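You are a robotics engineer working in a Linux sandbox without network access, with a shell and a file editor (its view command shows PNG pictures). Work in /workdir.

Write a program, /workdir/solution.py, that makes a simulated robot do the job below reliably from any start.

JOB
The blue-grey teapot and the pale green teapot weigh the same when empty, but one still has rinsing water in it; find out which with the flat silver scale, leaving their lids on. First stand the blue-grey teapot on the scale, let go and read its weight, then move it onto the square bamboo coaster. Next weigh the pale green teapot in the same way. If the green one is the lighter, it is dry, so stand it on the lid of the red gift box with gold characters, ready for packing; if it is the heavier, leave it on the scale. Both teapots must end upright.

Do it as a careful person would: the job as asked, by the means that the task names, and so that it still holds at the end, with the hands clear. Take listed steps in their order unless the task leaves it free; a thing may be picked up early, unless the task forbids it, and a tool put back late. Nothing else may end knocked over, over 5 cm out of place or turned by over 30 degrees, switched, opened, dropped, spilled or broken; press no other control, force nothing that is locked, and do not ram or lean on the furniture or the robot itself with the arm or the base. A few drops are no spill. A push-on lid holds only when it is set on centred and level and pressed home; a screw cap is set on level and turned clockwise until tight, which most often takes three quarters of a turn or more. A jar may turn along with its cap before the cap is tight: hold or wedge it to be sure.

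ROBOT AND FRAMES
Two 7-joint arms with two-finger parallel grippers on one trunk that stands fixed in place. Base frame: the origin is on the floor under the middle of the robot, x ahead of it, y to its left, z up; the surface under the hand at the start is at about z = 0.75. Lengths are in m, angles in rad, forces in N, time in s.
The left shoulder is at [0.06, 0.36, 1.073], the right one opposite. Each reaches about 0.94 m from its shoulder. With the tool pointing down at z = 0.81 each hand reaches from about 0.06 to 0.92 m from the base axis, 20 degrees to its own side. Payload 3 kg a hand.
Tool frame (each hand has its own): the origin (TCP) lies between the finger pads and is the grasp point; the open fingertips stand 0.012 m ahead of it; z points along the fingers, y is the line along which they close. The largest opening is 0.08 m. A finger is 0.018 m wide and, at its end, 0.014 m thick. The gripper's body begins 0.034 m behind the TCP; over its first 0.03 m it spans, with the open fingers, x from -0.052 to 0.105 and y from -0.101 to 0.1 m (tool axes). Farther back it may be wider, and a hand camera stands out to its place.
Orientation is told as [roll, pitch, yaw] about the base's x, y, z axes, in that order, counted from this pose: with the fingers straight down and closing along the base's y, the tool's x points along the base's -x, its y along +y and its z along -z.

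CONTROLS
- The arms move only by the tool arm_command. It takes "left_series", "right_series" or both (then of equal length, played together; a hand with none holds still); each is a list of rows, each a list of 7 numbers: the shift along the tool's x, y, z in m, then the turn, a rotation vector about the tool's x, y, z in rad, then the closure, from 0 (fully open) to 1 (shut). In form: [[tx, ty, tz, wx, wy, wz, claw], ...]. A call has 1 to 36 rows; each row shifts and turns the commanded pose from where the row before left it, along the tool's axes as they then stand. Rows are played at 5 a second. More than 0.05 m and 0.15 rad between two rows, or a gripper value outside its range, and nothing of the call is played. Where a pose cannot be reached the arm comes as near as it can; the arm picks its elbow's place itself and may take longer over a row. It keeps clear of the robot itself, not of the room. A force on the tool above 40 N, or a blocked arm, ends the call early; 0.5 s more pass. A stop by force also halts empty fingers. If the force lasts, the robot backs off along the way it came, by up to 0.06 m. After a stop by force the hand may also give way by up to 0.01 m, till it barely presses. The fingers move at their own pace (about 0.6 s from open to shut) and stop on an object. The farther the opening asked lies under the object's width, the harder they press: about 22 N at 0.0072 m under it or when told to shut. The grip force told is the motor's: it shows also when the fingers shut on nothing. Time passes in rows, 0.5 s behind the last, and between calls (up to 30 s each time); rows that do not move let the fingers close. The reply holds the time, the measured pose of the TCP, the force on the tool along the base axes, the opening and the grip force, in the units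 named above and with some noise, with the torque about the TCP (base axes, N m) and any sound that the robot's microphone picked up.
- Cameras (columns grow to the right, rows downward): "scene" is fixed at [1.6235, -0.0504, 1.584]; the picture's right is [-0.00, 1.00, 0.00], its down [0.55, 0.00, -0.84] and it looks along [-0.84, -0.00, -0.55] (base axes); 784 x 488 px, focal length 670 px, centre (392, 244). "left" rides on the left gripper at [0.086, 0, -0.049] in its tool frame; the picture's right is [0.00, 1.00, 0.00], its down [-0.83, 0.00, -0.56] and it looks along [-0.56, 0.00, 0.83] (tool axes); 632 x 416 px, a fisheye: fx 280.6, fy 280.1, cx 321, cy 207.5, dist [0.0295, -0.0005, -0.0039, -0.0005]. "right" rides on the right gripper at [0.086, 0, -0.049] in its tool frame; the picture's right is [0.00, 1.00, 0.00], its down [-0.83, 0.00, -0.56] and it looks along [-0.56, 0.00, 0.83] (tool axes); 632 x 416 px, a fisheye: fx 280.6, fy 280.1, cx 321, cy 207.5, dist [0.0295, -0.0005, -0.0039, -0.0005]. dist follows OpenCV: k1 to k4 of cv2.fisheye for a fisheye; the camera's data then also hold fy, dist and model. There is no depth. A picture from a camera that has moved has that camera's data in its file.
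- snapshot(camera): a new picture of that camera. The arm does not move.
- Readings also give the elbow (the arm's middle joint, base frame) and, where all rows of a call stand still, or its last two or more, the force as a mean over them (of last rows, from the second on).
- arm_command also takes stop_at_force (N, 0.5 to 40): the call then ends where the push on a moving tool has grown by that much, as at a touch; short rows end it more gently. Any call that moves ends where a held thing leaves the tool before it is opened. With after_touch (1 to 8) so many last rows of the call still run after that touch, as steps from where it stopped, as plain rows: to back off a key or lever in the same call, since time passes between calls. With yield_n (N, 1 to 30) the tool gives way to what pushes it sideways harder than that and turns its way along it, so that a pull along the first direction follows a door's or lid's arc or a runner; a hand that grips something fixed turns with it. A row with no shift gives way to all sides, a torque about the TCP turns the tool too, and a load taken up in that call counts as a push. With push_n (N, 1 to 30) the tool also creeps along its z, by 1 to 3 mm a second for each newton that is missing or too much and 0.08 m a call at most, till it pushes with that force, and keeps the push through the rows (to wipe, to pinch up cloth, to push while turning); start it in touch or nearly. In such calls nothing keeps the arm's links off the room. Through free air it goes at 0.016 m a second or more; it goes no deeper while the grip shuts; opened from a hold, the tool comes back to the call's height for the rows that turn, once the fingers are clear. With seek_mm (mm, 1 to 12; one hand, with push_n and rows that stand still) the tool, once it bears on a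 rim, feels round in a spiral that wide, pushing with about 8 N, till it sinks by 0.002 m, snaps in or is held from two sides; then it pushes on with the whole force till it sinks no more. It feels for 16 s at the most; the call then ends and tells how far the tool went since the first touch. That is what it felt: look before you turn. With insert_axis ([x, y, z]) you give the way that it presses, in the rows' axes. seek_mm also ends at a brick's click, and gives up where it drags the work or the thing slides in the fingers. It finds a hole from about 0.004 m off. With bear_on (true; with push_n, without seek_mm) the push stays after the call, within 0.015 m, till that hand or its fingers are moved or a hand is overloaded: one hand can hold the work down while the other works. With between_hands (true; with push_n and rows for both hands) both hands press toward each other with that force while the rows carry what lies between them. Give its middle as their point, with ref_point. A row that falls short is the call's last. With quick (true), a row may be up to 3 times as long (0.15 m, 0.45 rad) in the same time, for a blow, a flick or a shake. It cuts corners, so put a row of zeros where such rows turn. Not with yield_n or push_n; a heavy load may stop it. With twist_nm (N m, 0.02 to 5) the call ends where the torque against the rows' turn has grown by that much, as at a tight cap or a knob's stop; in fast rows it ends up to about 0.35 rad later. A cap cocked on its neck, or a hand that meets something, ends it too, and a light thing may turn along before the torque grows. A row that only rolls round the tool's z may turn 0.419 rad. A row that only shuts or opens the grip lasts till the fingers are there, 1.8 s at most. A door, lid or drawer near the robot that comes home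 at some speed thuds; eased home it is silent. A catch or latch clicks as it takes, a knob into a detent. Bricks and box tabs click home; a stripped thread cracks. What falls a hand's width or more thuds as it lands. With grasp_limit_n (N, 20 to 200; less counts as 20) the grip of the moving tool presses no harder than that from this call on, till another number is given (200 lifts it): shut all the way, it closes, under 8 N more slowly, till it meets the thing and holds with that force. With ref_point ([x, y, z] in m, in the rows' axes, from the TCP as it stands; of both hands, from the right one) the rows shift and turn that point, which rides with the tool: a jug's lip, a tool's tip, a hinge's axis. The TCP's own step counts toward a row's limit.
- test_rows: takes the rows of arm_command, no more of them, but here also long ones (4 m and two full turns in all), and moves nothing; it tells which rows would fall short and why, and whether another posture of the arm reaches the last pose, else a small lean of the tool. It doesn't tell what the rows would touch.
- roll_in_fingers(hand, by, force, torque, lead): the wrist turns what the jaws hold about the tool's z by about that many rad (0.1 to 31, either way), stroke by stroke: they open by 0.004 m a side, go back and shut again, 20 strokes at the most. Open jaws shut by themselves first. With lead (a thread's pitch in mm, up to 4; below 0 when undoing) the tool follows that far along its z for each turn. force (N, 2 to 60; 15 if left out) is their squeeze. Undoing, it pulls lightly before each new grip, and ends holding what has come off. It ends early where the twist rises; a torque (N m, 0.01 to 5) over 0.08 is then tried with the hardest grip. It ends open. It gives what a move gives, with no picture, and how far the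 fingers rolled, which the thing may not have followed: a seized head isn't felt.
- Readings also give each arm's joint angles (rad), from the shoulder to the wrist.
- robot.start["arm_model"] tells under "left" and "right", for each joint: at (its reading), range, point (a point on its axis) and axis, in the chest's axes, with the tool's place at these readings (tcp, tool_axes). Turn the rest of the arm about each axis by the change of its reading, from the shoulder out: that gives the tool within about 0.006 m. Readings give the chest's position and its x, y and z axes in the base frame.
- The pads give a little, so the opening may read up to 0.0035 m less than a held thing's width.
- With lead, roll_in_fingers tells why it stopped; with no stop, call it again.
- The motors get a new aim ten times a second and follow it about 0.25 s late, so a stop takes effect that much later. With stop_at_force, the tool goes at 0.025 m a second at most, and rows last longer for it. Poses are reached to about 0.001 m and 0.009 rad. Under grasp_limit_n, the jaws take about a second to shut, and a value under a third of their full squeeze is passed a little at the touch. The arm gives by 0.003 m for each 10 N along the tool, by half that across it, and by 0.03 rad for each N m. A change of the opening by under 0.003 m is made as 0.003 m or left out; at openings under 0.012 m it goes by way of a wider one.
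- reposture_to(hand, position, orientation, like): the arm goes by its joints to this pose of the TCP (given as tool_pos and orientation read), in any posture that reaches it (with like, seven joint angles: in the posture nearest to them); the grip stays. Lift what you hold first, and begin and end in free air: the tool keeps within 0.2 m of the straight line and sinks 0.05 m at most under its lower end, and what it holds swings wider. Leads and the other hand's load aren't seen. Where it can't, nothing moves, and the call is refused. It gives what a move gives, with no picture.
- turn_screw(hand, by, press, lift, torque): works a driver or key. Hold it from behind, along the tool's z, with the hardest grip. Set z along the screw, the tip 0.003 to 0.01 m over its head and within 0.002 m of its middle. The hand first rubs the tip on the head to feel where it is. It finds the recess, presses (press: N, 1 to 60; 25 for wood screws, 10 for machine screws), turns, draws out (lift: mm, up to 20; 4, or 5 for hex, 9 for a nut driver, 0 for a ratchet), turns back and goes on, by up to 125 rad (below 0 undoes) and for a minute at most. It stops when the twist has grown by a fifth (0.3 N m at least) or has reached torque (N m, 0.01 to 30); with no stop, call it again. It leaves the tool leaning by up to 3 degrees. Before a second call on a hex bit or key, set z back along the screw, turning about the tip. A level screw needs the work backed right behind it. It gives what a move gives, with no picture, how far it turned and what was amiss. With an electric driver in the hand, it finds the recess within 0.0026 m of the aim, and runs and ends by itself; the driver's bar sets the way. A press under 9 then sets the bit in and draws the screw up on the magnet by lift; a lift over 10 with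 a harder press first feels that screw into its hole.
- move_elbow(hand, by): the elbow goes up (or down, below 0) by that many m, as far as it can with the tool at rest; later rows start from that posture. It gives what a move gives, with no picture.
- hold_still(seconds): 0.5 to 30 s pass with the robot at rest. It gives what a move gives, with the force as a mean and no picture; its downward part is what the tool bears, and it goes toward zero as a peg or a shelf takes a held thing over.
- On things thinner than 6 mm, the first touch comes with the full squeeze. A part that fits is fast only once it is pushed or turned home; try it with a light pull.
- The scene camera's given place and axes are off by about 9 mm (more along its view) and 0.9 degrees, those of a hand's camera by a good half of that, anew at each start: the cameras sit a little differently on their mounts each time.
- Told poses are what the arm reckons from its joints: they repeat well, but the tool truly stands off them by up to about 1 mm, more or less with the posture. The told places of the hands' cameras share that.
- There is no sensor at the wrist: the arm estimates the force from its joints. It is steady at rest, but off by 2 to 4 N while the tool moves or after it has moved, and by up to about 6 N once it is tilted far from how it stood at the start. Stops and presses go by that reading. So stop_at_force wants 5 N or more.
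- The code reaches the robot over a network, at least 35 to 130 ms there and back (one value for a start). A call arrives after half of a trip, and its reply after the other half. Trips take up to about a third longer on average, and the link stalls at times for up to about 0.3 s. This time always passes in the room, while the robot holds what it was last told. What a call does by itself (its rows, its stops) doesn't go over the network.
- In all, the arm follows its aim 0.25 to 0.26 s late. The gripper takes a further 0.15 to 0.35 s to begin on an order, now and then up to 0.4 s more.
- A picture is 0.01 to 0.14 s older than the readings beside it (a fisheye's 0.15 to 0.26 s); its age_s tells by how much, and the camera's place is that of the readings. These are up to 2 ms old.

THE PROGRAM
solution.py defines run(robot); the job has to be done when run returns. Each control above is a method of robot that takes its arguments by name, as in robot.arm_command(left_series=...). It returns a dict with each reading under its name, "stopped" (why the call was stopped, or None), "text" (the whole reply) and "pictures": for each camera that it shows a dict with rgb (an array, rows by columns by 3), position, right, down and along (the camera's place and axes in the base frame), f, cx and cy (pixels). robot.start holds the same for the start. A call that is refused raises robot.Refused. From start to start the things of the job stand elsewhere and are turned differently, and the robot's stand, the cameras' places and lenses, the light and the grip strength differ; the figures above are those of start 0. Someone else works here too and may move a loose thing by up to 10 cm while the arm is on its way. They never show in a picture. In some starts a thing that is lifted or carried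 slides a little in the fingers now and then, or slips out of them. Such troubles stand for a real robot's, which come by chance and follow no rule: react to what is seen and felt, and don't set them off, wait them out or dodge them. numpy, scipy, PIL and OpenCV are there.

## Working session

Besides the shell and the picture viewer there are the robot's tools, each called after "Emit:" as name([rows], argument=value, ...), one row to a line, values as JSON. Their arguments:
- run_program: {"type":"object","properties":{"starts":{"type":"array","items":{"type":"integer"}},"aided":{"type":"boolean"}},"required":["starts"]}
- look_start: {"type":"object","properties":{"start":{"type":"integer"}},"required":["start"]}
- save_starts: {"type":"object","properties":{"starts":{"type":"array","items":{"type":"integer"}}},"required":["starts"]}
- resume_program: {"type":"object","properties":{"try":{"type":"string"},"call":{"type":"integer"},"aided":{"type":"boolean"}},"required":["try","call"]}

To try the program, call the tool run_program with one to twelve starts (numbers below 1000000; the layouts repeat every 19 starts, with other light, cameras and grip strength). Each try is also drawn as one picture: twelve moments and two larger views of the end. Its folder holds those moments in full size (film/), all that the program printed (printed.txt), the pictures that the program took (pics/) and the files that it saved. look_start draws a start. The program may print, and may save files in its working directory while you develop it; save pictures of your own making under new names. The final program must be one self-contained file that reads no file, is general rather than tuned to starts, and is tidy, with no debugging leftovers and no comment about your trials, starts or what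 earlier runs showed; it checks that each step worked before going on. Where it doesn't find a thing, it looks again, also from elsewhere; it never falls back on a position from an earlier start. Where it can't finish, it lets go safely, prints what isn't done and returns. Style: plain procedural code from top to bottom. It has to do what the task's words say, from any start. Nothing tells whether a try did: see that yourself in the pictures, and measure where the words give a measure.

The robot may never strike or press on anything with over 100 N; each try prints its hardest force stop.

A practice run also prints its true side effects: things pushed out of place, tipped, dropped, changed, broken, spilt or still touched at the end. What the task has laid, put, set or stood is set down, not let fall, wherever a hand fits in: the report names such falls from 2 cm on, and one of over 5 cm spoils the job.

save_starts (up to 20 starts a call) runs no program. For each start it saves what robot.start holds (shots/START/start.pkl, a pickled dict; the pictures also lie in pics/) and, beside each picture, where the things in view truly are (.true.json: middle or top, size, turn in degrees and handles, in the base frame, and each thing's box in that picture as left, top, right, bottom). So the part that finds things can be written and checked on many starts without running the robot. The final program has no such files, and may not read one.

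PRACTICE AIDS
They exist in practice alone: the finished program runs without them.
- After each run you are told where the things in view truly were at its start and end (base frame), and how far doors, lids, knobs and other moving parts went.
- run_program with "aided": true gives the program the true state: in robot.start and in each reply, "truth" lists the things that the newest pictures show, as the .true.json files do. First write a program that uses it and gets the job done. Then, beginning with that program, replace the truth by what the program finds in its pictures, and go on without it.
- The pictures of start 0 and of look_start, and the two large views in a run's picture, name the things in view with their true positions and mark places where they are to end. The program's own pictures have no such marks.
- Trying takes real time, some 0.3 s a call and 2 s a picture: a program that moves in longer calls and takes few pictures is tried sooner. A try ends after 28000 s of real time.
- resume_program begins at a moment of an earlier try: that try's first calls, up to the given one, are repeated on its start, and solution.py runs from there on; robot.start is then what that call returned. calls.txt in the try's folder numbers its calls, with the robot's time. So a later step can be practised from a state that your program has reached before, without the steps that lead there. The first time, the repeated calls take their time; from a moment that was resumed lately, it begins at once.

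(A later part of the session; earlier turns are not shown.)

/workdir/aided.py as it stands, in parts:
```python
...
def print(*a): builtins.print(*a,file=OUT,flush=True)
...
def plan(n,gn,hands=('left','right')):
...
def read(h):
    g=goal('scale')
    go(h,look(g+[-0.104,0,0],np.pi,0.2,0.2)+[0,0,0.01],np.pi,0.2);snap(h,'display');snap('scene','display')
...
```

Emit:
run_program(starts=[32,34,24,35], aided=true)

```text
start 32: the program ran to its end; ended at 309 s after 182 calls; force stops 0; side effects: none; picture: runs/014_start32/film.png
truly, at the start (base frame, m): teapot middle [0.78, 0.069, 0.778], turned -90.0 degrees; tea scale pan top [0.718, 0.22, 0.768], turned -90.0 degrees; bamboo coaster middle [0.351, 0.205, 0.753], turned -179.0 degrees; teapot middle [0.858, -0.29, 0.779], turned -178.0 degrees; small gift box lid middle [0.57, -0.17, 0.837], turned -90.0 degrees; small gift box middle [0.57, -0.17, 0.798], turned -90.0 degrees; tea scale tare button middle [0.614, 0.165, 0.769], slid to -0.0 (shut 0.0, open 0.002); dial middle [0.63, 0.05, 0.798], turned to 0.0 degrees (shut 0.0, open 355.0); tea scale middle [0.7, 0.22, 0.759], turned -90.0 degrees; tea timer middle [0.63, 0.05, 0.767], turned -90.0 degrees; clay teapot lid middle [0.781, -0.137, 0.807], turned -90.0 degrees; teaspoon middle [0.645, 0.34, 0.757], turned 0.0 degrees; cork stopper middle [0.81, -0.066, 0.816], turned -90.0 degrees; clay teapot middle [0.791, -0.14, 0.777], turned 164.0 degrees; tea tin middle [0.755, 0.4, 0.805], turned -90.0 degrees; teapot lid middle [0.78, 0.06, 0.81], turned -19.0 degrees
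truly, at the end (base frame, m): teapot middle [0.363, 0.214, 0.785], turned -135.0 degrees; tea scale pan top [0.718, 0.22, 0.768], turned -90.0 degrees; bamboo coaster middle [0.351, 0.205, 0.753], turned -179.0 degrees; teapot middle [0.562, -0.17, 0.879], turned 0.0 degrees; small gift box lid middle [0.57, -0.17, 0.837], turned -90.0 degrees; teapot lid middle [0.356, 0.209, 0.817], turned -69.0 degrees; pressed tea button middle [0.63, -0.455, 0.761], turned -90.0 degrees; pressed tea button middle [0.63, -0.425, 0.761], turned -90.0 degrees; tea dish middle [0.63, -0.44, 0.759], turned -90.0 degrees; teapot lid middle [0.57, -0.171, 0.912], turned 159.0 degrees; tasting bowl middle [0.64, -0.59, 0.773], turned -90.0 degrees; teaspoon middle [0.645, 0.34, 0.757], turned 0.0 degrees
truly, parts that move: tea scale tare button slides from 0 (shut) to 2 (open) mm: -0 at the start, -0 to -0 on the way, -0 at the end; dial turns from 0 (shut) to 355 (open) degrees: 0 at the start, 0 to 0 on the way, 0 at the end; travel case lid turns from 0 (shut) to 125 (open) degrees: 3.9 at the start, 3.9 to 3.9 on the way, 3.9 at the end
The blue-grey teapot weighs 199 g.
The pale green teapot weighs 159 g.
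The pale green teapot is dry and stands on the gift box.

start 34: the program ran to its end; ended at 302 s after 180 calls; force stops 0; side effects: none; picture: runs/014_start34/film.png
truly, at the start (base frame, m): teapot middle [0.78, 0.069, 0.778], turned -90.0 degrees; tea scale pan top [0.718, 0.22, 0.768], turned -90.0 degrees; bamboo coaster middle [0.402, -0.141, 0.753], turned 141.0 degrees; teapot middle [0.858, -0.29, 0.779], turned -178.0 degrees; small gift box lid middle [0.57, -0.17, 0.837], turned -90.0 degrees; small gift box middle [0.57, -0.17, 0.798], turned -90.0 degrees; pressed tea button middle [0.63, -0.425, 0.761], turned -90.0 degrees; tea dish middle [0.63, -0.44, 0.759], turned -90.0 degrees; pressed tea button middle [0.63, -0.455, 0.761], turned -90.0 degrees; tea scale tare button middle [0.614, 0.165, 0.769], slid to -0.0 (shut 0.0, open 0.002); dial middle [0.63, 0.05, 0.798], turned to 0.0 degrees (shut 0.0, open 355.0); clay teapot lid middle [0.781, -0.138, 0.807], turned -90.0 degrees; tea timer middle [0.63, 0.05, 0.767], turned -90.0 degrees; tea scale middle [0.7, 0.22, 0.759], turned -90.0 degrees; clay teapot middle [0.791, -0.14, 0.777], turned 164.0 degrees; teaspoon middle [0.645, 0.34, 0.757], turned 0.0 degrees
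truly, at the end (base frame, m): teapot middle [0.397, -0.135, 0.785], turned -45.0 degrees; tea scale pan top [0.718, 0.22, 0.768], turned -90.0 degrees; bamboo coaster middle [0.402, -0.141, 0.753], turned 141.0 degrees; teapot middle [0.56, -0.17, 0.879], turned 0.0 degrees; small gift box lid middle [0.57, -0.17, 0.837], turned -90.0 degrees; pressed tea button middle [0.63, -0.455, 0.761], turned -90.0 degrees; pressed tea button middle [0.63, -0.425, 0.761], turned -90.0 degrees; tea dish middle [0.63, -0.44, 0.759], turned -90.0 degrees; teapot lid middle [0.57, -0.169, 0.912], turned 159.0 degrees; tasting bowl middle [0.64, -0.59, 0.773], turned -90.0 degrees; teapot lid middle [0.404, -0.141, 0.817], turned 25.0 degrees; teaspoon middle [0.645, 0.34, 0.757], turned 0.0 degrees
truly, parts that move: tea scale tare button slides from 0 (shut) to 2 (open) mm: -0 at the start, -0 to -0 on the way, -0 at the end; dial turns from 0 (shut) to 355 (open) degrees: 0 at the start, 0 to 0 on the way, 0 at the end; travel case lid turns from 0 (shut) to 125 (open) degrees: 3.9 at the start, 3.9 to 3.9 on the way, 3.9 at the end
The blue-grey teapot weighs 199 g.
The pale green teapot weighs 159 g.
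The pale green teapot is dry and stands on the gift box.

start 24: the program ran to its end; ended at 313 s after 180 calls; force stops 0; side effects: none; picture: runs/014_start24/film.png
truly, at the start (base frame, m): teapot middle [0.73, 0.119, 0.778], turned -90.0 degrees; tea scale pan top [0.668, 0.27, 0.768], turned -90.0 degrees; bamboo coaster middle [0.411, 0.041, 0.753], turned 153.0 degrees; teapot middle [0.808, -0.24, 0.779], turned -178.0 degrees; small gift box lid middle [0.52, -0.12, 0.837], turned -90.0 degrees; small gift box middle [0.52, -0.12, 0.798], turned -90.0 degrees; clay teapot lid middle [0.731, -0.088, 0.807], turned -90.0 degrees; clay teapot middle [0.741, -0.09, 0.777], turned 164.0 degrees; teapot lid middle [0.798, -0.24, 0.812], turned -18.0 degrees; cork stopper middle [0.759, -0.017, 0.816], turned -90.0 degrees; pressed tea button middle [0.58, -0.375, 0.761], turned -90.0 degrees; tea dish middle [0.58, -0.39, 0.759], turned -90.0 degrees; tea caddy middle [0.759, -0.017, 0.782], turned -90.0 degrees; pressed tea button middle [0.58, -0.405, 0.761], turned -90.0 degrees; tea cup middle [0.812, -0.144, 0.767], turned -90.0 degrees; dial middle [0.58, 0.1, 0.798], turned to 0.0 degrees (shut 0.0, open 355.0)
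truly, at the end (base frame, m): teapot middle [0.402, 0.039, 0.785], turned 15.0 degrees; tea scale pan top [0.668, 0.27, 0.768], turned -90.0 degrees; bamboo coaster middle [0.411, 0.041, 0.753], turned 153.0 degrees; teapot middle [0.511, -0.12, 0.879], turned 0.0 degrees; small gift box lid middle [0.52, -0.12, 0.837], turned -90.0 degrees; tasting bowl middle [0.59, -0.54, 0.773], turned -90.0 degrees; pressed tea button middle [0.58, -0.405, 0.761], turned -90.0 degrees; tea dish middle [0.58, -0.39, 0.759], turned -90.0 degrees; pressed tea button middle [0.58, -0.375, 0.761], turned -90.0 degrees; teaspoon middle [0.595, 0.39, 0.757], turned 0.0 degrees; teapot lid middle [0.52, -0.12, 0.912], turned 160.0 degrees; tea tin middle [0.705, 0.45, 0.805], turned -90.0 degrees; tea scale tare button middle [0.564, 0.215, 0.769], slid to -0.0 (shut 0.0, open 0.002); tea scale middle [0.65, 0.27, 0.759], turned -90.0 degrees
truly, parts that move: dial turns from 0 (shut) to 355 (open) degrees: 0 at the start, 0 to 0 on the way, 0 at the end; tea scale tare button slides from 0 (shut) to 2 (open) mm: -0 at the start, -0 to -0 on the way, -0 at the end; travel case lid turns from 0 (shut) to 125 (open) degrees: 3.9 at the start, 3.9 to 3.9 on the way, 3.9 at the end
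The blue-grey teapot weighs 199 g.
The pale green teapot weighs 159 g.
The pale green teapot is dry and stands on the gift box.

start 35: the program ran to its end; ended at 307 s after 182 calls; force stops 0; side effects: none; picture: runs/014_start35/film.png
truly, at the start (base frame, m): teapot middle [0.73, 0.119, 0.778], turned -90.0 degrees; tea scale pan top [0.668, 0.27, 0.768], turned -90.0 degrees; bamboo coaster middle [0.322, -0.073, 0.753], turned -175.0 degrees; teapot middle [0.808, -0.24, 0.779], turned -178.0 degrees; small gift box lid middle [0.52, -0.12, 0.837], turned -90.0 degrees; teapot lid middle [0.798, -0.24, 0.812], turned -18.0 degrees; clay teapot lid middle [0.731, -0.088, 0.807], turned -90.0 degrees; small gift box middle [0.52, -0.12, 0.798], turned -90.0 degrees; clay teapot middle [0.741, -0.09, 0.777], turned 164.0 degrees; worn gift box lid middle [0.793, -0.403, 0.82], turned -88.0 degrees; pressed tea button middle [0.58, -0.375, 0.761], turned -90.0 degrees; cork stopper middle [0.759, -0.017, 0.816], turned -90.0 degrees; tea dish middle [0.58, -0.39, 0.759], turned -90.0 degrees; tea cup middle [0.812, -0.144, 0.767], turned -90.0 degrees; pressed tea button middle [0.58, -0.405, 0.761], turned -90.0 degrees; tea tin middle [0.705, 0.45, 0.805], turned -90.0 degrees
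truly, at the end (base frame, m): teapot middle [0.327, -0.064, 0.785], turned -135.0 degrees; tea scale pan top [0.668, 0.27, 0.768], turned -90.0 degrees; bamboo coaster middle [0.322, -0.073, 0.753], turned -175.0 degrees; teapot middle [0.509, -0.12, 0.879], turned 0.0 degrees; small gift box lid middle [0.52, -0.12, 0.837], turned -90.0 degrees; tasting bowl middle [0.59, -0.54, 0.773], turned -90.0 degrees; pressed tea button middle [0.58, -0.405, 0.761], turned -90.0 degrees; tea dish middle [0.58, -0.39, 0.759], turned -90.0 degrees; pressed tea button middle [0.58, -0.375, 0.761], turned -90.0 degrees; teaspoon middle [0.595, 0.39, 0.757], turned 0.0 degrees; teapot lid middle [0.518, -0.12, 0.912], turned 161.0 degrees; tea tin middle [0.705, 0.45, 0.805], turned -90.0 degrees; tea scale tare button middle [0.564, 0.215, 0.769], slid to -0.0 (shut 0.0, open 0.002); tea scale middle [0.65, 0.27, 0.759], turned -90.0 degrees
truly, parts that move: tea scale tare button slides from 0 (shut) to 2 (open) mm: -0 at the start, -0 to -0 on the way, -0 at the end; dial turns from 0 (shut) to 355 (open) degrees: 0 at the start, 0 to 0 on the way, 0 at the end; travel case lid turns from 0 (shut) to 125 (open) degrees: 3.9 at the start, 3.9 to 3.9 on the way, 3.9 at the end
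The blue-grey teapot weighs 199 g.
The pale green teapot weighs 159 g.
The pale green teapot is dry and stands on the gift box.
```

```bash
cd /workdir && cat > summ.py <<'E'
import sys,glob,re
for f in sorted(sum([glob.glob(f'runs/{p}/out.txt') for p in sys.argv[1:]],[])):
    L=open(f).read().split('\n');o=[];tilt=0
    for l in L:
        t=l[:6].strip();l=l[7:]
        last=lambda: float(re.findall(r'[-\d.]+',l)[-1])
        if 'find_pot' in l: o.append(('g' if ' 0.005) ->' in l else 'P')+'%02d'%round(100*last()))
        elif 'find_place' in l: o.append({'scale':'s','coaster':'c','gift box':'b'}[re.search('scale|coaster|gift box',l).group()]+'%02d'%round(100*last()))
        elif 'read_display' in l: o.append('='+l.split('-> ')[1])
        elif 'plan_carry' in l:
            m=re.search(r'-> \((\w)\w+ \[(.*?)\] ([\d.]+) \[(.*?)\] (.*)\)',l)
            o.append('\n  plan[%s t%.2f L%s %s]'%(m[1],float(m[2].split()[4]),m[3],m[5]) if m else 'NOPLAN')
        elif 'take_handle  -> False' in l: o.append('MISS')
        elif 'opening 0.0 ' in l: o.append('w'+l.split()[2])
        elif 'left the tool' in l: o.append('SLIP@'+t)
        elif l.strip().startswith('move') and 'stopped' in l and '0.785 ]' not in l and '0.785]' not in l: o.append('STOP@'+t)
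        elif 'true' in l:
            tilt=max(tilt,int(re.search(r'tilt (\d+)',l)[1]))
        elif 'carry  -> ' in l: o.append('tilt%d'%tilt);tilt=0
        elif 'cpu' in l: o.append('cpu%d'%last())
    print(f.split('/')[1],' '.join(o))
E
python summ.py '014*'
```

```text
014_start24 s100 c53 b66 P81 
  plan[l t0.00 L0.861 scale] g67 w0.0091 s90 tilt1 P86 s104 s107 =199 s97 =199 P86 
  plan[l t0.00 L0.937 coaster] g66 w0.0091 c61 tilt0 P83 c13 P69 
  plan[r t0.03 L0.937 None] g55 w0.009 tilt0 P75 
  plan[l t0.00 L0.937 scale] P74 
  plan[l t0.00 L0.937 scale] g60 w0.0091 s96 tilt0 P81 s92 s98 =159 s86 =159 P81 
  plan[l t0.00 L0.944 gift box] g61 w0.009 b57 tilt1 P77 b67 cpu21
014_start32 s107 c73 b68 P71 
  plan[l t0.00 L0.861 scale] g72 w0.0092 s92 tilt1 P86 s100 s98 =199 s96 =199 P88 
  plan[l t0.00 L0.861 coaster] g73 w0.0092 c55 tilt5 P61 c13 P60 
  plan[r t0.28 L0.937 None] g58 w0.009 tilt3 P54 
  plan[l t0.00 L0.937 scale] P58 
  plan[l t0.00 L0.937 scale] g42 w0.009 s101 tilt4 P59 s96 s94 =159 s88 =159 P59 
  plan[l t0.00 L0.944 gift box] g50 w0.0092 b58 tilt1 P58 b67 cpu22
014_start34 s102 c63 b68 P76 
  plan[l t0.00 L0.861 scale] g72 w0.0094 s84 tilt1 P87 s98 s103 =199 s90 =199 P88 
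  plan[l t0.00 L0.937 coaster] g74 w0.0094 c58 tilt1 P83 c15 P66 
  plan[r t0.28 L0.937 None] g59 w0.0091 tilt7 P81 
  plan[l t0.00 L0.937 scale] P80 
  plan[l t0.00 L0.937 scale] g58 w0.0091 s95 tilt0 P77 s90 s101 =159 s80 =159 P77 
  plan[l t0.00 L0.944 gift box] g59 w0.0091 b55 tilt4 P65 b65 cpu23
014_start35 s96 c63 b63 P84 
  plan[l t0.00 L0.861 scale] g66 w0.009 s77 tilt0 P89 s88 s88 =199 s82 =199 P87 
  plan[l t0.00 L0.937 coaster] g74 w0.009 c67 tilt2 P54 c13 P65 
  plan[r t0.03 L0.937 None] g43 w0.009 tilt1 P63 
  plan[l t0.00 L0.937 scale] P67 
  plan[l t0.00 L0.937 scale] g41 w0.009 s80 tilt0 P60 s80 s87 =159 s75 =159 P60 
  plan[l t0.00 L0.944 gift box] g44 w0.009 b55 tilt4 P70 b65 cpu22
```

Emit:
run_program(starts=[38,40,41,42,44,45,46,47,48,49,50,52], aided=true)

```text
start 38: the program ran to its end; ended at 325 s after 194 calls; force stops 0; side effects: none; picture: runs/015_start38/film.png
truly, at the start (base frame, m): teapot middle [0.73, 0.069, 0.778], turned -90.0 degrees; tea scale pan top [0.668, 0.22, 0.768], turned -90.0 degrees; bamboo coaster middle [0.377, -0.005, 0.753], turned 27.0 degrees; teapot middle [0.808, -0.29, 0.779], turned -178.0 degrees; small gift box lid middle [0.52, -0.17, 0.837], turned -90.0 degrees; teapot lid middle [0.798, -0.29, 0.812], turned -18.0 degrees; tea scale tare button middle [0.564, 0.165, 0.769], slid to -0.0 (shut 0.0, open 0.002); pressed tea button middle [0.58, -0.425, 0.761], turned -90.0 degrees; worn gift box lid middle [0.793, -0.453, 0.82], turned -88.0 degrees; tea dish middle [0.58, -0.44, 0.759], turned -90.0 degrees; pressed tea button middle [0.58, -0.455, 0.761], turned -90.0 degrees; dial middle [0.58, 0.05, 0.798], turned to 0.0 degrees (shut 0.0, open 355.0); clay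 teapot lid middle [0.731, -0.138, 0.807], turned -90.0 degrees; small gift box middle [0.52, -0.17, 0.798], turned -90.0 degrees; tea scale middle [0.65, 0.22, 0.759], turned -90.0 degrees; teaspoon middle [0.595, 0.34, 0.757], turned 0.0 degrees
truly, at the end (base frame, m): teapot middle [0.37, 0.001, 0.785], turned -45.0 degrees; tea scale pan top [0.668, 0.22, 0.768], turned -90.0 degrees; bamboo coaster middle [0.377, -0.005, 0.753], turned 27.0 degrees; teapot middle [0.519, -0.185, 0.879], turned 90.0 degrees; small gift box lid middle [0.52, -0.17, 0.837], turned -90.0 degrees; pressed tea button middle [0.58, -0.455, 0.761], turned -90.0 degrees; pressed tea button middle [0.58, -0.425, 0.761], turned -90.0 degrees; tea dish middle [0.58, -0.44, 0.759], turned -90.0 degrees; tasting bowl middle [0.59, -0.59, 0.773], turned -90.0 degrees; teapot lid middle [0.517, -0.173, 0.912], turned -119.0 degrees; teaspoon middle [0.595, 0.34, 0.757], turned 0.0 degrees; tea tin middle [0.705, 0.4, 0.805], turned -90.0 degrees; small gift box middle [0.52, -0.17, 0.798], turned -90.0 degrees
truly, parts that move: tea scale tare button slides from 0 (shut) to 2 (open) mm: -0 at the start, -0 to -0 on the way, -0 at the end; dial turns from 0 (shut) to 355 (open) degrees: 0 at the start, 0 to 0 on the way, 0 at the end; travel case lid turns from 0 (shut) to 125 (open) degrees: 3.9 at the start, 3.9 to 3.9 on the way, 3.9 at the end
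The blue-grey teapot weighs 199 g.
The blue-grey teapot slipped out of the fingers.
The pale green teapot slipped out of the fingers.
The pale green teapot weighs 159 g.
The pale green teapot is dry and stands on the gift box.

start 40: the program ran to its end; ended at 277 s after 160 calls; force stops 0; side effects: none; picture: runs/015_start40/film.png
truly, at the start (base frame, m): teapot middle [0.68, 0.019, 0.778], turned -90.0 degrees; tea scale pan top [0.618, 0.17, 0.768], turned -90.0 degrees; bamboo coaster middle [0.301, 0.024, 0.753], turned -29.0 degrees; teapot middle [0.758, -0.34, 0.779], turned -178.0 degrees; small gift box lid middle [0.47, -0.22, 0.837], turned -90.0 degrees; tea scale middle [0.6, 0.17, 0.759], turned -90.0 degrees; tea tin middle [0.655, 0.35, 0.805], turned -90.0 degrees; clay teapot lid middle [0.681, -0.188, 0.807], turned -90.0 degrees; tea scale tare button middle [0.514, 0.115, 0.769], slid to -0.0 (shut 0.0, open 0.002); teaspoon middle [0.545, 0.29, 0.757], turned 0.0 degrees; teapot lid middle [0.748, -0.34, 0.812], turned -18.0 degrees; cork stopper middle [0.709, -0.117, 0.816], turned -90.0 degrees; teapot lid middle [0.68, 0.01, 0.81], turned -20.0 degrees; clay teapot middle [0.691, -0.19, 0.777], turned 164.0 degrees; small gift box middle [0.47, -0.22, 0.798], turned -90.0 degrees; dial middle [0.53, 0.0, 0.798], turned to 0.0 degrees (shut 0.0, open 355.0)
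truly, at the end (base frame, m): teapot middle [0.304, 0.015, 0.785], turned 90.0 degrees; tea scale pan top [0.618, 0.17, 0.768], turned -90.0 degrees; bamboo coaster middle [0.301, 0.024, 0.753], turned -29.0 degrees; teapot middle [0.461, -0.225, 0.879], turned 30.0 degrees; small gift box lid middle [0.47, -0.22, 0.837], turned -90.0 degrees; teapot lid middle [0.469, -0.22, 0.912], turned -171.0 degrees; pressed tea button middle [0.53, -0.475, 0.761], turned -90.0 degrees; pressed tea button middle [0.53, -0.505, 0.761], turned -90.0 degrees; tea dish middle [0.53, -0.49, 0.759], turned -90.0 degrees; tasting bowl middle [0.54, -0.64, 0.773], turned -90.0 degrees; small gift box middle [0.47, -0.22, 0.798], turned -90.0 degrees; tea tin middle [0.655, 0.35, 0.805], turned -90.0 degrees; teaspoon middle [0.545, 0.29, 0.757], turned 0.0 degrees; worn gift box lid middle [0.743, -0.503, 0.82], turned -88.0 degrees
truly, parts that move: tea scale tare button slides from 0 (shut) to 2 (open) mm: -0 at the start, -0 to -0 on the way, -0 at the end; dial turns from 0 (shut) to 355 (open) degrees: 0 at the start, 0 to 0 on the way, 0 at the end; travel case lid turns from 0 (shut) to 125 (open) degrees: 3.9 at the start, 3.9 to 3.9 on the way, 3.9 at the end
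The blue-grey teapot weighs 199 g.
The pale green teapot weighs 159 g.
The pale green teapot is dry and stands on the gift box.

start 41: the program ran to its end; ended at 278 s after 157 calls; force stops 0; side effects: none; picture: runs/015_start41/film.png
truly, at the start (base frame, m): teapot middle [0.68, 0.019, 0.778], turned -90.0 degrees; tea scale pan top [0.618, 0.17, 0.768], turned -90.0 degrees; bamboo coaster middle [0.439, -0.016, 0.753], turned 83.0 degrees; teapot middle [0.758, -0.34, 0.779], turned -178.0 degrees; small gift box lid middle [0.47, -0.22, 0.837], turned -90.0 degrees; small gift box middle [0.47, -0.22, 0.798], turned -90.0 degrees; tea tin middle [0.655, 0.35, 0.805], turned -90.0 degrees; clay teapot lid middle [0.681, -0.188, 0.807], turned -90.0 degrees; cork stopper middle [0.709, -0.117, 0.816], turned -90.0 degrees; dial middle [0.53, 0.0, 0.798], turned to 0.0 degrees (shut 0.0, open 355.0); clay teapot middle [0.691, -0.19, 0.777], turned 164.0 degrees; teaspoon middle [0.545, 0.29, 0.757], turned 0.0 degrees; tea scale middle [0.6, 0.17, 0.759], turned -90.0 degrees; order pad middle [0.772, 0.29, 0.755], turned -88.0 degrees; tea timer middle [0.53, 0.0, 0.767], turned -90.0 degrees; tea caddy middle [0.709, -0.117, 0.782], turned -90.0 degrees
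truly, at the end (base frame, m): teapot middle [0.432, -0.011, 0.785], turned -30.0 degrees; tea scale pan top [0.618, 0.17, 0.768], turned -90.0 degrees; bamboo coaster middle [0.439, -0.016, 0.753], turned 83.0 degrees; teapot middle [0.461, -0.225, 0.879], turned 30.0 degrees; small gift box lid middle [0.47, -0.22, 0.837], turned -90.0 degrees; teapot lid middle [0.47, -0.22, 0.912], turned -170.0 degrees; pressed tea button middle [0.53, -0.475, 0.761], turned -90.0 degrees; pressed tea button middle [0.53, -0.505, 0.761], turned -90.0 degrees; tea dish middle [0.53, -0.49, 0.759], turned -90.0 degrees; tasting bowl middle [0.54, -0.64, 0.773], turned -90.0 degrees; small gift box middle [0.47, -0.22, 0.798], turned -90.0 degrees; tea tin middle [0.655, 0.35, 0.805], turned -90.0 degrees; teaspoon middle [0.545, 0.29, 0.757], turned 0.0 degrees; worn gift box lid middle [0.743, -0.503, 0.82], turned -88.0 degrees
truly, parts that move: dial turns from 0 (shut) to 355 (open) degrees: 0 at the start, 0 to 0 on the way, 0 at the end; tea scale tare button slides from 0 (shut) to 2 (open) mm: -0 at the start, -0 to -0 on the way, -0 at the end; travel case lid turns from 0 (shut) to 125 (open) degrees: 3.9 at the start, 3.9 to 3.9 on the way, 3.9 at the end
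The blue-grey teapot weighs 199 g.
The pale green teapot weighs 159 g.
The pale green teapot is dry and stands on the gift box.

start 42: the program ran to its end; ended at 259 s after 153 calls; force stops 0; side effects: none; picture: runs/015_start42/film.png
truly, at the start (base frame, m): teapot middle [0.73, 0.069, 0.778], turned -90.0 degrees; tea scale pan top [0.668, 0.22, 0.768], turned -90.0 degrees; bamboo coaster middle [0.322, 0.242, 0.753], turned -79.0 degrees; teapot middle [0.808, -0.29, 0.779], turned -178.0 degrees; small gift box lid middle [0.52, -0.17, 0.837], turned -90.0 degrees; tea tin middle [0.705, 0.4, 0.805], turned -90.0 degrees; small gift box middle [0.52, -0.17, 0.798], turned -90.0 degrees; teaspoon middle [0.595, 0.34, 0.757], turned 0.0 degrees; clay teapot lid middle [0.731, -0.138, 0.807], turned -90.0 degrees; tea scale middle [0.65, 0.22, 0.759], turned -90.0 degrees; tea scale tare button middle [0.564, 0.165, 0.769], slid to -0.0 (shut 0.0, open 0.002); cork stopper middle [0.759, -0.067, 0.816], turned -90.0 degrees; clay teapot middle [0.741, -0.14, 0.777], turned 164.0 degrees; teapot lid middle [0.798, -0.29, 0.812], turned -18.0 degrees; dial middle [0.58, 0.05, 0.798], turned to 0.0 degrees (shut 0.0, open 355.0); tea caddy middle [0.759, -0.067, 0.782], turned -90.0 degrees
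truly, at the end (base frame, m): teapot middle [0.332, 0.248, 0.785], turned -135.0 degrees; tea scale pan top [0.668, 0.22, 0.768], turned -90.0 degrees; bamboo coaster middle [0.322, 0.242, 0.753], turned -79.0 degrees; teapot middle [0.511, -0.173, 0.879], turned 15.0 degrees; small gift box lid middle [0.52, -0.17, 0.837], turned -90.0 degrees; teapot lid middle [0.325, 0.241, 0.817], turned -64.0 degrees; pressed tea button middle [0.58, -0.455, 0.761], turned -90.0 degrees; pressed tea button middle [0.58, -0.425, 0.761], turned -90.0 degrees; tea dish middle [0.58, -0.44, 0.759], turned -90.0 degrees; tasting bowl middle [0.59, -0.59, 0.773], turned -90.0 degrees; teapot lid middle [0.521, -0.169, 0.912], turned 175.0 degrees; teaspoon middle [0.595, 0.34, 0.757], turned 0.0 degrees; tea tin middle [0.705, 0.4, 0.805], turned -90.0 degrees; small gift box middle [0.52, -0.17, 0.798], turned -90.0 degrees
truly, parts that move: tea scale tare button slides from 0 (shut) to 2 (open) mm: -0 at the start, -0 to -0 on the way, -0 at the end; dial turns from 0 (shut) to 355 (open) degrees: 0 at the start, 0 to 0 on the way, 0 at the end; travel case lid turns from 0 (shut) to 125 (open) degrees: 3.9 at the start, 3.9 to 3.9 on the way, 3.9 at the end
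The blue-grey teapot weighs 199 g.
The pale green teapot weighs 159 g.
The pale green teapot is dry and stands on the gift box.

start 44: the program ran to its end; ended at 303 s after 180 calls; force stops 0; side effects: none; picture: runs/015_start44/film.png
truly, at the start (base frame, m): teapot middle [0.73, 0.119, 0.778], turned -90.0 degrees; tea scale pan top [0.668, 0.27, 0.768], turned -90.0 degrees; bamboo coaster middle [0.295, 0.194, 0.753], turned 172.0 degrees; teapot middle [0.808, -0.24, 0.779], turned -178.0 degrees; small gift box lid middle [0.52, -0.12, 0.837], turned -90.0 degrees; tea scale tare button middle [0.564, 0.215, 0.769], slid to -0.0 (shut 0.0, open 0.002); dial middle [0.58, 0.1, 0.798], turned to 0.0 degrees (shut 0.0, open 355.0); small gift box middle [0.52, -0.12, 0.798], turned -90.0 degrees; tea scale middle [0.65, 0.27, 0.759], turned -90.0 degrees; tea timer middle [0.58, 0.1, 0.767], turned -90.0 degrees; teaspoon middle [0.595, 0.39, 0.757], turned 0.0 degrees; clay teapot lid middle [0.731, -0.088, 0.807], turned -90.0 degrees; pressed tea button middle [0.58, -0.375, 0.761], turned -90.0 degrees; teapot lid middle [0.73, 0.11, 0.81], turned -20.0 degrees; tea tin middle [0.705, 0.45, 0.805], turned -90.0 degrees; tea dish middle [0.58, -0.39, 0.759], turned -90.0 degrees
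truly, at the end (base frame, m): teapot middle [0.305, 0.196, 0.785], turned -150.0 degrees; tea scale pan top [0.668, 0.27, 0.768], turned -90.0 degrees; bamboo coaster middle [0.295, 0.194, 0.753], turned 172.0 degrees; teapot middle [0.514, -0.119, 0.879], turned 0.0 degrees; small gift box lid middle [0.52, -0.12, 0.837], turned -90.0 degrees; tasting bowl middle [0.59, -0.54, 0.773], turned -90.0 degrees; pressed tea button middle [0.58, -0.405, 0.761], turned -90.0 degrees; tea dish middle [0.58, -0.39, 0.759], turned -90.0 degrees; pressed tea button middle [0.58, -0.375, 0.761], turned -90.0 degrees; teapot lid middle [0.298, 0.191, 0.817], turned -79.0 degrees; teaspoon middle [0.595, 0.39, 0.757], turned 0.0 degrees; teapot lid middle [0.526, -0.119, 0.912], turned 160.0 degrees; tea tin middle [0.705, 0.45, 0.805], turned -90.0 degrees; tea scale tare button middle [0.564, 0.215, 0.769], slid to -0.0 (shut 0.0, open 0.002); tea scale middle [0.65, 0.27, 0.759], turned -90.0 degrees
truly, parts that move: tea scale tare button slides from 0 (shut) to 2 (open) mm: -0 at the start, -0 to -0 on the way, -0 at the end; dial turns from 0 (shut) to 355 (open) degrees: 0 at the start, 0 to 0 on the way, 0 at the end; travel case lid turns from 0 (shut) to 125 (open) degrees: 3.9 at the start, 3.9 to 3.9 on the way, 3.9 at the end
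The blue-grey teapot weighs 199 g.
The pale green teapot weighs 159 g.
The pale green teapot is dry and stands on the gift box.

start 45: the program ran to its end; ended at 319 s after 180 calls; force stops 0; side effects: none; picture: runs/015_start45/film.png
truly, at the start (base frame, m): teapot middle [0.73, 0.119, 0.778], turned -90.0 degrees; tea scale pan top [0.668, 0.27, 0.768], turned -90.0 degrees; bamboo coaster middle [0.35, 0.043, 0.753], turned -75.0 degrees; teapot middle [0.808, -0.24, 0.779], turned -178.0 degrees; small gift box lid middle [0.52, -0.12, 0.837], turned -90.0 degrees; tea scale tare button middle [0.564, 0.215, 0.769], slid to -0.0 (shut 0.0, open 0.002); teapot lid middle [0.798, -0.24, 0.812], turned -18.0 degrees; worn gift box lid middle [0.793, -0.403, 0.82], turned -88.0 degrees; clay teapot lid middle [0.731, -0.088, 0.807], turned -90.0 degrees; pressed tea button middle [0.58, -0.375, 0.761], turned -90.0 degrees; dial middle [0.58, 0.1, 0.798], turned to 0.0 degrees (shut 0.0, open 355.0); teaspoon middle [0.595, 0.39, 0.757], turned 0.0 degrees; small gift box middle [0.52, -0.12, 0.798], turned -90.0 degrees; tea scale middle [0.65, 0.27, 0.759], turned -90.0 degrees; tea dish middle [0.58, -0.39, 0.759], turned -90.0 degrees; pressed tea button middle [0.58, -0.405, 0.761], turned -90.0 degrees
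truly, at the end (base frame, m): teapot middle [0.352, 0.052, 0.785], turned -90.0 degrees; tea scale pan top [0.668, 0.27, 0.768], turned -90.0 degrees; bamboo coaster middle [0.35, 0.043, 0.753], turned -75.0 degrees; teapot middle [0.51, -0.12, 0.879], turned 0.0 degrees; small gift box lid middle [0.52, -0.12, 0.837], turned -90.0 degrees; tasting bowl middle [0.59, -0.54, 0.773], turned -90.0 degrees; pressed tea button middle [0.58, -0.405, 0.761], turned -90.0 degrees; tea dish middle [0.58, -0.39, 0.759], turned -90.0 degrees; pressed tea button middle [0.58, -0.375, 0.761], turned -90.0 degrees; teaspoon middle [0.595, 0.39, 0.757], turned 0.0 degrees; teapot lid middle [0.52, -0.119, 0.912], turned 159.0 degrees; tea tin middle [0.705, 0.45, 0.805], turned -90.0 degrees; tea scale tare button middle [0.564, 0.215, 0.769], slid to -0.0 (shut 0.0, open 0.002); tea scale middle [0.65, 0.27, 0.759], turned -90.0 degrees
truly, parts that move: tea scale tare button slides from 0 (shut) to 2 (open) mm: -0 at the start, -0 to -0 on the way, -0 at the end; dial turns from 0 (shut) to 355 (open) degrees: 0 at the start, 0 to 0 on the way, 0 at the end; travel case lid turns from 0 (shut) to 125 (open) degrees: 3.9 at the start, 3.9 to 3.9 on the way, 3.9 at the end
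The blue-grey teapot weighs 199 g.
The pale green teapot weighs 159 g.
The pale green teapot is dry and stands on the gift box.

start 46: the program ran to its end; ended at 271 s after 157 calls; force stops 0; side effects: none; picture: runs/015_start46/film.png
truly, at the start (base frame, m): teapot middle [0.73, 0.019, 0.778], turned -90.0 degrees; tea scale pan top [0.668, 0.17, 0.768], turned -90.0 degrees; bamboo coaster middle [0.269, -0.04, 0.753], turned 71.0 degrees; teapot middle [0.808, -0.34, 0.779], turned -178.0 degrees; small gift box lid middle [0.52, -0.22, 0.837], turned -90.0 degrees; small gift box middle [0.52, -0.22, 0.798], turned -90.0 degrees; tea scale tare button middle [0.564, 0.115, 0.769], slid to -0.0 (shut 0.0, open 0.002); tea scale middle [0.65, 0.17, 0.759], turned -90.0 degrees; dial middle [0.58, 0.0, 0.798], turned to 0.0 degrees (shut 0.0, open 355.0); clay teapot lid middle [0.731, -0.188, 0.807], turned -90.0 degrees; teaspoon middle [0.595, 0.29, 0.757], turned 0.0 degrees; tea timer middle [0.58, 0.0, 0.767], turned -90.0 degrees; cork stopper middle [0.759, -0.117, 0.816], turned -90.0 degrees; clay teapot middle [0.741, -0.19, 0.777], turned 164.0 degrees; tea tin middle [0.705, 0.35, 0.805], turned -90.0 degrees; teapot lid middle [0.73, 0.01, 0.81], turned -20.0 degrees
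truly, at the end (base frame, m): teapot middle [0.28, -0.037, 0.785], turned -165.0 degrees; tea scale pan top [0.668, 0.17, 0.768], turned -90.0 degrees; bamboo coaster middle [0.269, -0.04, 0.753], turned 71.0 degrees; teapot middle [0.516, -0.226, 0.879], turned 30.0 degrees; small gift box lid middle [0.52, -0.22, 0.837], turned -90.0 degrees; teapot lid middle [0.524, -0.221, 0.912], turned -170.0 degrees; pressed tea button middle [0.58, -0.475, 0.761], turned -90.0 degrees; pressed tea button middle [0.58, -0.505, 0.761], turned -90.0 degrees; tea dish middle [0.58, -0.49, 0.759], turned -90.0 degrees; tasting bowl middle [0.59, -0.64, 0.773], turned -90.0 degrees; small gift box middle [0.52, -0.22, 0.798], turned -90.0 degrees; teaspoon middle [0.595, 0.29, 0.757], turned 0.0 degrees; tea tin middle [0.705, 0.35, 0.805], turned -90.0 degrees
truly, parts that move: tea scale tare button slides from 0 (shut) to 2 (open) mm: -0 at the start, -0 to -0 on the way, -0 at the end; dial turns from 0 (shut) to 355 (open) degrees: 0 at the start, 0 to 0 on the way, 0 at the end; travel case lid turns from 0 (shut) to 125 (open) degrees: 3.9 at the start, 3.9 to 3.9 on the way, 3.9 at the end
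The blue-grey teapot weighs 199 g.
The pale green teapot weighs 159 g.
The pale green teapot is dry and stands on the gift box.

start 47: the program ran to its end; ended at 318 s after 184 calls; force stops 0; side effects: none; picture: runs/015_start47/film.png
truly, at the start (base frame, m): teapot middle [0.73, 0.119, 0.778], turned -90.0 degrees; tea scale pan top [0.668, 0.27, 0.768], turned -90.0 degrees; bamboo coaster middle [0.375, 0.052, 0.753], turned 18.0 degrees; teapot middle [0.808, -0.24, 0.779], turned -178.0 degrees; small gift box lid middle [0.52, -0.12, 0.837], turned -90.0 degrees; small gift box middle [0.52, -0.12, 0.798], turned -90.0 degrees; teaspoon middle [0.595, 0.39, 0.757], turned 0.0 degrees; tea tin middle [0.705, 0.45, 0.805], turned -90.0 degrees; tea scale middle [0.65, 0.27, 0.759], turned -90.0 degrees; tea scale tare button middle [0.564, 0.215, 0.769], slid to -0.0 (shut 0.0, open 0.002); clay teapot lid middle [0.731, -0.088, 0.807], turned -90.0 degrees; pressed tea button middle [0.58, -0.375, 0.761], turned -90.0 degrees; dial middle [0.58, 0.1, 0.798], turned to 0.0 degrees (shut 0.0, open 355.0); tea dish middle [0.58, -0.39, 0.759], turned -90.0 degrees; clay teapot middle [0.741, -0.09, 0.777], turned 164.0 degrees; pressed tea button middle [0.58, -0.405, 0.761], turned -90.0 degrees
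truly, at the end (base frame, m): teapot middle [0.369, 0.061, 0.785], turned -60.0 degrees; tea scale pan top [0.668, 0.27, 0.768], turned -90.0 degrees; bamboo coaster middle [0.375, 0.052, 0.753], turned 18.0 degrees; teapot middle [0.511, -0.119, 0.879], turned 0.0 degrees; small gift box lid middle [0.52, -0.12, 0.837], turned -90.0 degrees; tasting bowl middle [0.59, -0.54, 0.773], turned -90.0 degrees; pressed tea button middle [0.58, -0.405, 0.761], turned -90.0 degrees; tea dish middle [0.58, -0.39, 0.759], turned -90.0 degrees; pressed tea button middle [0.58, -0.375, 0.761], turned -90.0 degrees; teaspoon middle [0.595, 0.39, 0.757], turned 0.0 degrees; teapot lid middle [0.52, -0.119, 0.912], turned 159.0 degrees; tea tin middle [0.705, 0.45, 0.805], turned -90.0 degrees; tea scale tare button middle [0.564, 0.215, 0.769], slid to -0.0 (shut 0.0, open 0.002); tea scale middle [0.65, 0.27, 0.759], turned -90.0 degrees
truly, parts that move: tea scale tare button slides from 0 (shut) to 2 (open) mm: -0 at the start, -0 to -0 on the way, -0 at the end; dial turns from 0 (shut) to 355 (open) degrees: 0 at the start, 0 to 0 on the way, 0 at the end; travel case lid turns from 0 (shut) to 125 (open) degrees: 3.9 at the start, 3.9 to 3.9 on the way, 3.9 at the end
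The blue-grey teapot weighs 199 g.
The pale green teapot weighs 159 g.
The pale green teapot is dry and stands on the gift box.

start 48: the program ran to its end; ended at 312 s after 184 calls; force stops 0; side effects: none; picture: runs/015_start48/film.png
truly, at the start (base frame, m): teapot middle [0.73, 0.119, 0.778], turned -90.0 degrees; tea scale pan top [0.668, 0.27, 0.768], turned -90.0 degrees; bamboo coaster middle [0.429, 0.246, 0.753], turned -148.0 degrees; teapot middle [0.808, -0.24, 0.779], turned -178.0 degrees; small gift box lid middle [0.52, -0.12, 0.837], turned -90.0 degrees; tea scale tare button middle [0.564, 0.215, 0.769], slid to -0.0 (shut 0.0, open 0.002); dial middle [0.58, 0.1, 0.798], turned to 0.0 degrees (shut 0.0, open 355.0); clay teapot lid middle [0.731, -0.088, 0.807], turned -90.0 degrees; tea timer middle [0.58, 0.1, 0.767], turned -90.0 degrees; tea scale middle [0.65, 0.27, 0.759], turned -90.0 degrees; cork stopper middle [0.759, -0.017, 0.816], turned -90.0 degrees; clay teapot middle [0.741, -0.09, 0.777], turned 164.0 degrees; teapot lid middle [0.798, -0.24, 0.812], turned -18.0 degrees; small gift box middle [0.52, -0.12, 0.798], turned -90.0 degrees; teaspoon middle [0.595, 0.39, 0.757], turned 0.0 degrees; tea caddy middle [0.759, -0.017, 0.782], turned -90.0 degrees
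truly, at the end (base frame, m): teapot middle [0.422, 0.238, 0.785], turned 45.0 degrees; tea scale pan top [0.668, 0.27, 0.768], turned -90.0 degrees; bamboo coaster middle [0.429, 0.246, 0.753], turned -148.0 degrees; teapot middle [0.513, -0.121, 0.879], turned 1.0 degrees; small gift box lid middle [0.52, -0.12, 0.837], turned -90.0 degrees; teapot lid middle [0.428, 0.244, 0.817], turned 116.0 degrees; tasting bowl middle [0.59, -0.54, 0.773], turned -90.0 degrees; pressed tea button middle [0.58, -0.405, 0.761], turned -90.0 degrees; tea dish middle [0.58, -0.39, 0.759], turned -90.0 degrees; pressed tea button middle [0.58, -0.375, 0.761], turned -90.0 degrees; teaspoon middle [0.595, 0.39, 0.757], turned 0.0 degrees; teapot lid middle [0.521, -0.12, 0.912], turned 160.0 degrees; tea tin middle [0.705, 0.45, 0.805], turned -90.0 degrees; tea scale tare button middle [0.564, 0.215, 0.769], slid to -0.0 (shut 0.0, open 0.002); tea scale middle [0.65, 0.27, 0.759], turned -90.0 degrees
truly, parts that move: tea scale tare button slides from 0 (shut) to 2 (open) mm: -0 at the start, -0 to -0 on the way, -0 at the end; dial turns from 0 (shut) to 355 (open) degrees: 0 at the start, 0 to 0 on the way, 0 at the end; travel case lid turns from 0 (shut) to 125 (open) degrees: 3.9 at the start, 3.9 to 3.9 on the way, 3.9 at the end
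The blue-grey teapot weighs 199 g.
The pale green teapot weighs 159 g.
The pale green teapot is dry and stands on the gift box.

start 49: the program ran to its end; ended at 296 s after 180 calls; force stops 0; side effects: none; picture: runs/015_start49/film.png
truly, at the start (base frame, m): teapot middle [0.73, 0.069, 0.778], turned -90.0 degrees; tea scale pan top [0.668, 0.22, 0.768], turned -90.0 degrees; bamboo coaster middle [0.408, 0.256, 0.753], turned -173.0 degrees; teapot middle [0.808, -0.29, 0.779], turned -178.0 degrees; small gift box lid middle [0.52, -0.17, 0.837], turned -90.0 degrees; clay teapot lid middle [0.731, -0.138, 0.807], turned -90.0 degrees; small gift box middle [0.52, -0.17, 0.798], turned -90.0 degrees; cork stopper middle [0.759, -0.067, 0.816], turned -90.0 degrees; clay teapot middle [0.741, -0.14, 0.777], turned 164.0 degrees; teapot lid middle [0.798, -0.29, 0.812], turned -18.0 degrees; tea caddy middle [0.759, -0.067, 0.782], turned -90.0 degrees; tea scale tare button middle [0.564, 0.165, 0.769], slid to -0.0 (shut 0.0, open 0.002); tea cup middle [0.812, -0.194, 0.767], turned -90.0 degrees; dial middle [0.58, 0.05, 0.798], turned to 0.0 degrees (shut 0.0, open 355.0); pressed tea button middle [0.58, -0.425, 0.761], turned -90.0 degrees; tea scale middle [0.65, 0.22, 0.759], turned -90.0 degrees
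truly, at the end (base frame, m): teapot middle [0.411, 0.264, 0.785], turned -105.0 degrees; tea scale pan top [0.668, 0.22, 0.768], turned -90.0 degrees; bamboo coaster middle [0.408, 0.256, 0.753], turned -173.0 degrees; teapot middle [0.515, -0.178, 0.879], turned 45.0 degrees; small gift box lid middle [0.52, -0.17, 0.837], turned -90.0 degrees; teapot lid middle [0.409, 0.253, 0.817], turned -34.0 degrees; pressed tea button middle [0.58, -0.455, 0.761], turned -90.0 degrees; pressed tea button middle [0.58, -0.425, 0.761], turned -90.0 degrees; tea dish middle [0.58, -0.44, 0.759], turned -90.0 degrees; tasting bowl middle [0.59, -0.59, 0.773], turned -90.0 degrees; teapot lid middle [0.524, -0.171, 0.912], turned -164.0 degrees; teaspoon middle [0.595, 0.34, 0.757], turned 0.0 degrees; tea tin middle [0.705, 0.4, 0.805], turned -90.0 degrees; small gift box middle [0.52, -0.17, 0.798], turned -90.0 degrees
truly, parts that move: tea scale tare button slides from 0 (shut) to 2 (open) mm: -0 at the start, -0 to -0 on the way, -0 at the end; dial turns from 0 (shut) to 355 (open) degrees: 0 at the start, 0 to 0 on the way, 0 at the end; travel case lid turns from 0 (shut) to 125 (open) degrees: 3.9 at the start, 3.9 to 3.9 on the way, 3.9 at the end
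The blue-grey teapot weighs 199 g.
The pale green teapot slipped out of the fingers.
The pale green teapot weighs 159 g.
The pale green teapot is dry and stands on the gift box.

start 50: the program ran to its end; ended at 271 s after 160 calls; force stops 0; side effects: none; picture: runs/015_start50/film.png
truly, at the start (base frame, m): teapot middle [0.73, 0.019, 0.778], turned -90.0 degrees; tea scale pan top [0.668, 0.17, 0.768], turned -90.0 degrees; bamboo coaster middle [0.268, 0.037, 0.753], turned 118.0 degrees; teapot middle [0.808, -0.34, 0.779], turned -178.0 degrees; small gift box lid middle [0.52, -0.22, 0.837], turned -90.0 degrees; small gift box middle [0.52, -0.22, 0.798], turned -90.0 degrees; tea scale tare button middle [0.564, 0.115, 0.769], slid to -0.0 (shut 0.0, open 0.002); teaspoon middle [0.595, 0.29, 0.757], turned 0.0 degrees; tea scale middle [0.65, 0.17, 0.759], turned -90.0 degrees; tea tin middle [0.705, 0.35, 0.805], turned -90.0 degrees; clay teapot lid middle [0.731, -0.188, 0.807], turned -90.0 degrees; dial middle [0.58, 0.0, 0.798], turned to 0.0 degrees (shut 0.0, open 355.0); clay teapot middle [0.741, -0.19, 0.777], turned 164.0 degrees; tea timer middle [0.58, 0.0, 0.767], turned -90.0 degrees; cork stopper middle [0.759, -0.117, 0.816], turned -90.0 degrees; pressed tea button middle [0.58, -0.475, 0.761], turned -90.0 degrees
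truly, at the end (base frame, m): teapot middle [0.28, 0.035, 0.785], turned 165.0 degrees; tea scale pan top [0.668, 0.17, 0.768], turned -90.0 degrees; bamboo coaster middle [0.268, 0.037, 0.753], turned 118.0 degrees; teapot middle [0.512, -0.225, 0.879], turned 30.0 degrees; small gift box lid middle [0.52, -0.22, 0.837], turned -90.0 degrees; teapot lid middle [0.52, -0.22, 0.912], turned -170.0 degrees; pressed tea button middle [0.58, -0.475, 0.761], turned -90.0 degrees; pressed tea button middle [0.58, -0.505, 0.761], turned -90.0 degrees; tea dish middle [0.58, -0.49, 0.759], turned -90.0 degrees; tasting bowl middle [0.59, -0.64, 0.773], turned -90.0 degrees; small gift box middle [0.52, -0.22, 0.798], turned -90.0 degrees; teaspoon middle [0.595, 0.29, 0.757], turned 0.0 degrees; tea tin middle [0.705, 0.35, 0.805], turned -90.0 degrees
truly, parts that move: tea scale tare button slides from 0 (shut) to 2 (open) mm: -0 at the start, -0 to -0 on the way, -0 at the end; dial turns from 0 (shut) to 355 (open) degrees: 0 at the start, 0 to 0 on the way, 0 at the end; travel case lid turns from 0 (shut) to 125 (open) degrees: 3.9 at the start, 3.9 to 3.9 on the way, 3.9 at the end
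The blue-grey teapot weighs 199 g.
The pale green teapot weighs 159 g.
The pale green teapot is dry and stands on the gift box.

start 52: the program ran to its end; ended at 312 s after 190 calls; force stops 0; side effects: grey teapot tipped; spilled 39 ml or g; grey teapot lid was pushed out of place; something was spilt; picture: runs/015_start52/film.png
truly, at the start (base frame, m): teapot middle [0.73, 0.069, 0.778], turned -90.0 degrees; tea scale pan top [0.668, 0.22, 0.768], turned -90.0 degrees; bamboo coaster middle [0.423, 0.274, 0.753], turned -112.0 degrees; teapot middle [0.808, -0.29, 0.779], turned -178.0 degrees; small gift box lid middle [0.52, -0.17, 0.837], turned -90.0 degrees; clay teapot lid middle [0.731, -0.138, 0.807], turned -90.0 degrees; cork stopper middle [0.759, -0.067, 0.816], turned -90.0 degrees; clay teapot middle [0.741, -0.14, 0.777], turned 164.0 degrees; teapot lid middle [0.798, -0.29, 0.812], turned -18.0 degrees; small gift box middle [0.52, -0.17, 0.798], turned -90.0 degrees; tea caddy middle [0.759, -0.067, 0.782], turned -90.0 degrees; tea cup middle [0.812, -0.194, 0.767], turned -90.0 degrees; tea jar middle [0.833, -0.087, 0.783], turned -90.0 degrees; chipped tea cup middle [0.856, -0.151, 0.767], turned -90.0 degrees; dial middle [0.58, 0.05, 0.798], turned to 0.0 degrees (shut 0.0, open 355.0); teapot lid middle [0.73, 0.06, 0.81], turned -20.0 degrees
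truly, at the end (base frame, m): teapot middle [0.435, 0.304, 0.779], turned 95.0 degrees; tea scale pan top [0.668, 0.22, 0.768], turned -90.0 degrees; bamboo coaster middle [0.376, 0.285, 0.753], turned -105.0 degrees; teapot middle [0.808, -0.29, 0.779], turned -178.0 degrees; small gift box lid middle [0.52, -0.17, 0.837], turned -90.0 degrees; pressed tea button middle [0.58, -0.455, 0.761], turned -90.0 degrees; pressed tea button middle [0.58, -0.425, 0.761], turned -90.0 degrees; tea dish middle [0.58, -0.44, 0.759], turned -90.0 degrees; tasting bowl middle [0.59, -0.59, 0.773], turned -90.0 degrees; teaspoon middle [0.595, 0.34, 0.757], turned 0.0 degrees; tea tin middle [0.705, 0.4, 0.805], turned -90.0 degrees; small gift box middle [0.52, -0.17, 0.798], turned -90.0 degrees
truly, parts that move: dial turns from 0 (shut) to 355 (open) degrees: 0 at the start, 0 to 0 on the way, 0 at the end; tea scale tare button slides from 0 (shut) to 2 (open) mm: -0 at the start, -0 to -0 on the way, -0 at the end; ink pad lid turns from 0 (shut) to 180 (open) degrees: 180 at the start, 180 to 180 on the way, 180 at the end; zip slider slides from 0 (shut) to 95 (open) mm: -0 at the start, -0 to -0 on the way, -0 at the end
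The blue-grey teapot weighs 199 g.
The blue-grey teapot slipped out of the fingers.
The blue-grey teapot slipped out of the fingers.
The blue-grey teapot slipped out of the fingers.
The blue-grey teapot slipped out of the fingers.
Stopped: I cannot find the blue-grey teapot upright and with its lid on. Not done: move it onto the coaster; weigh the pale green teapot; pack it if it is dry.
```

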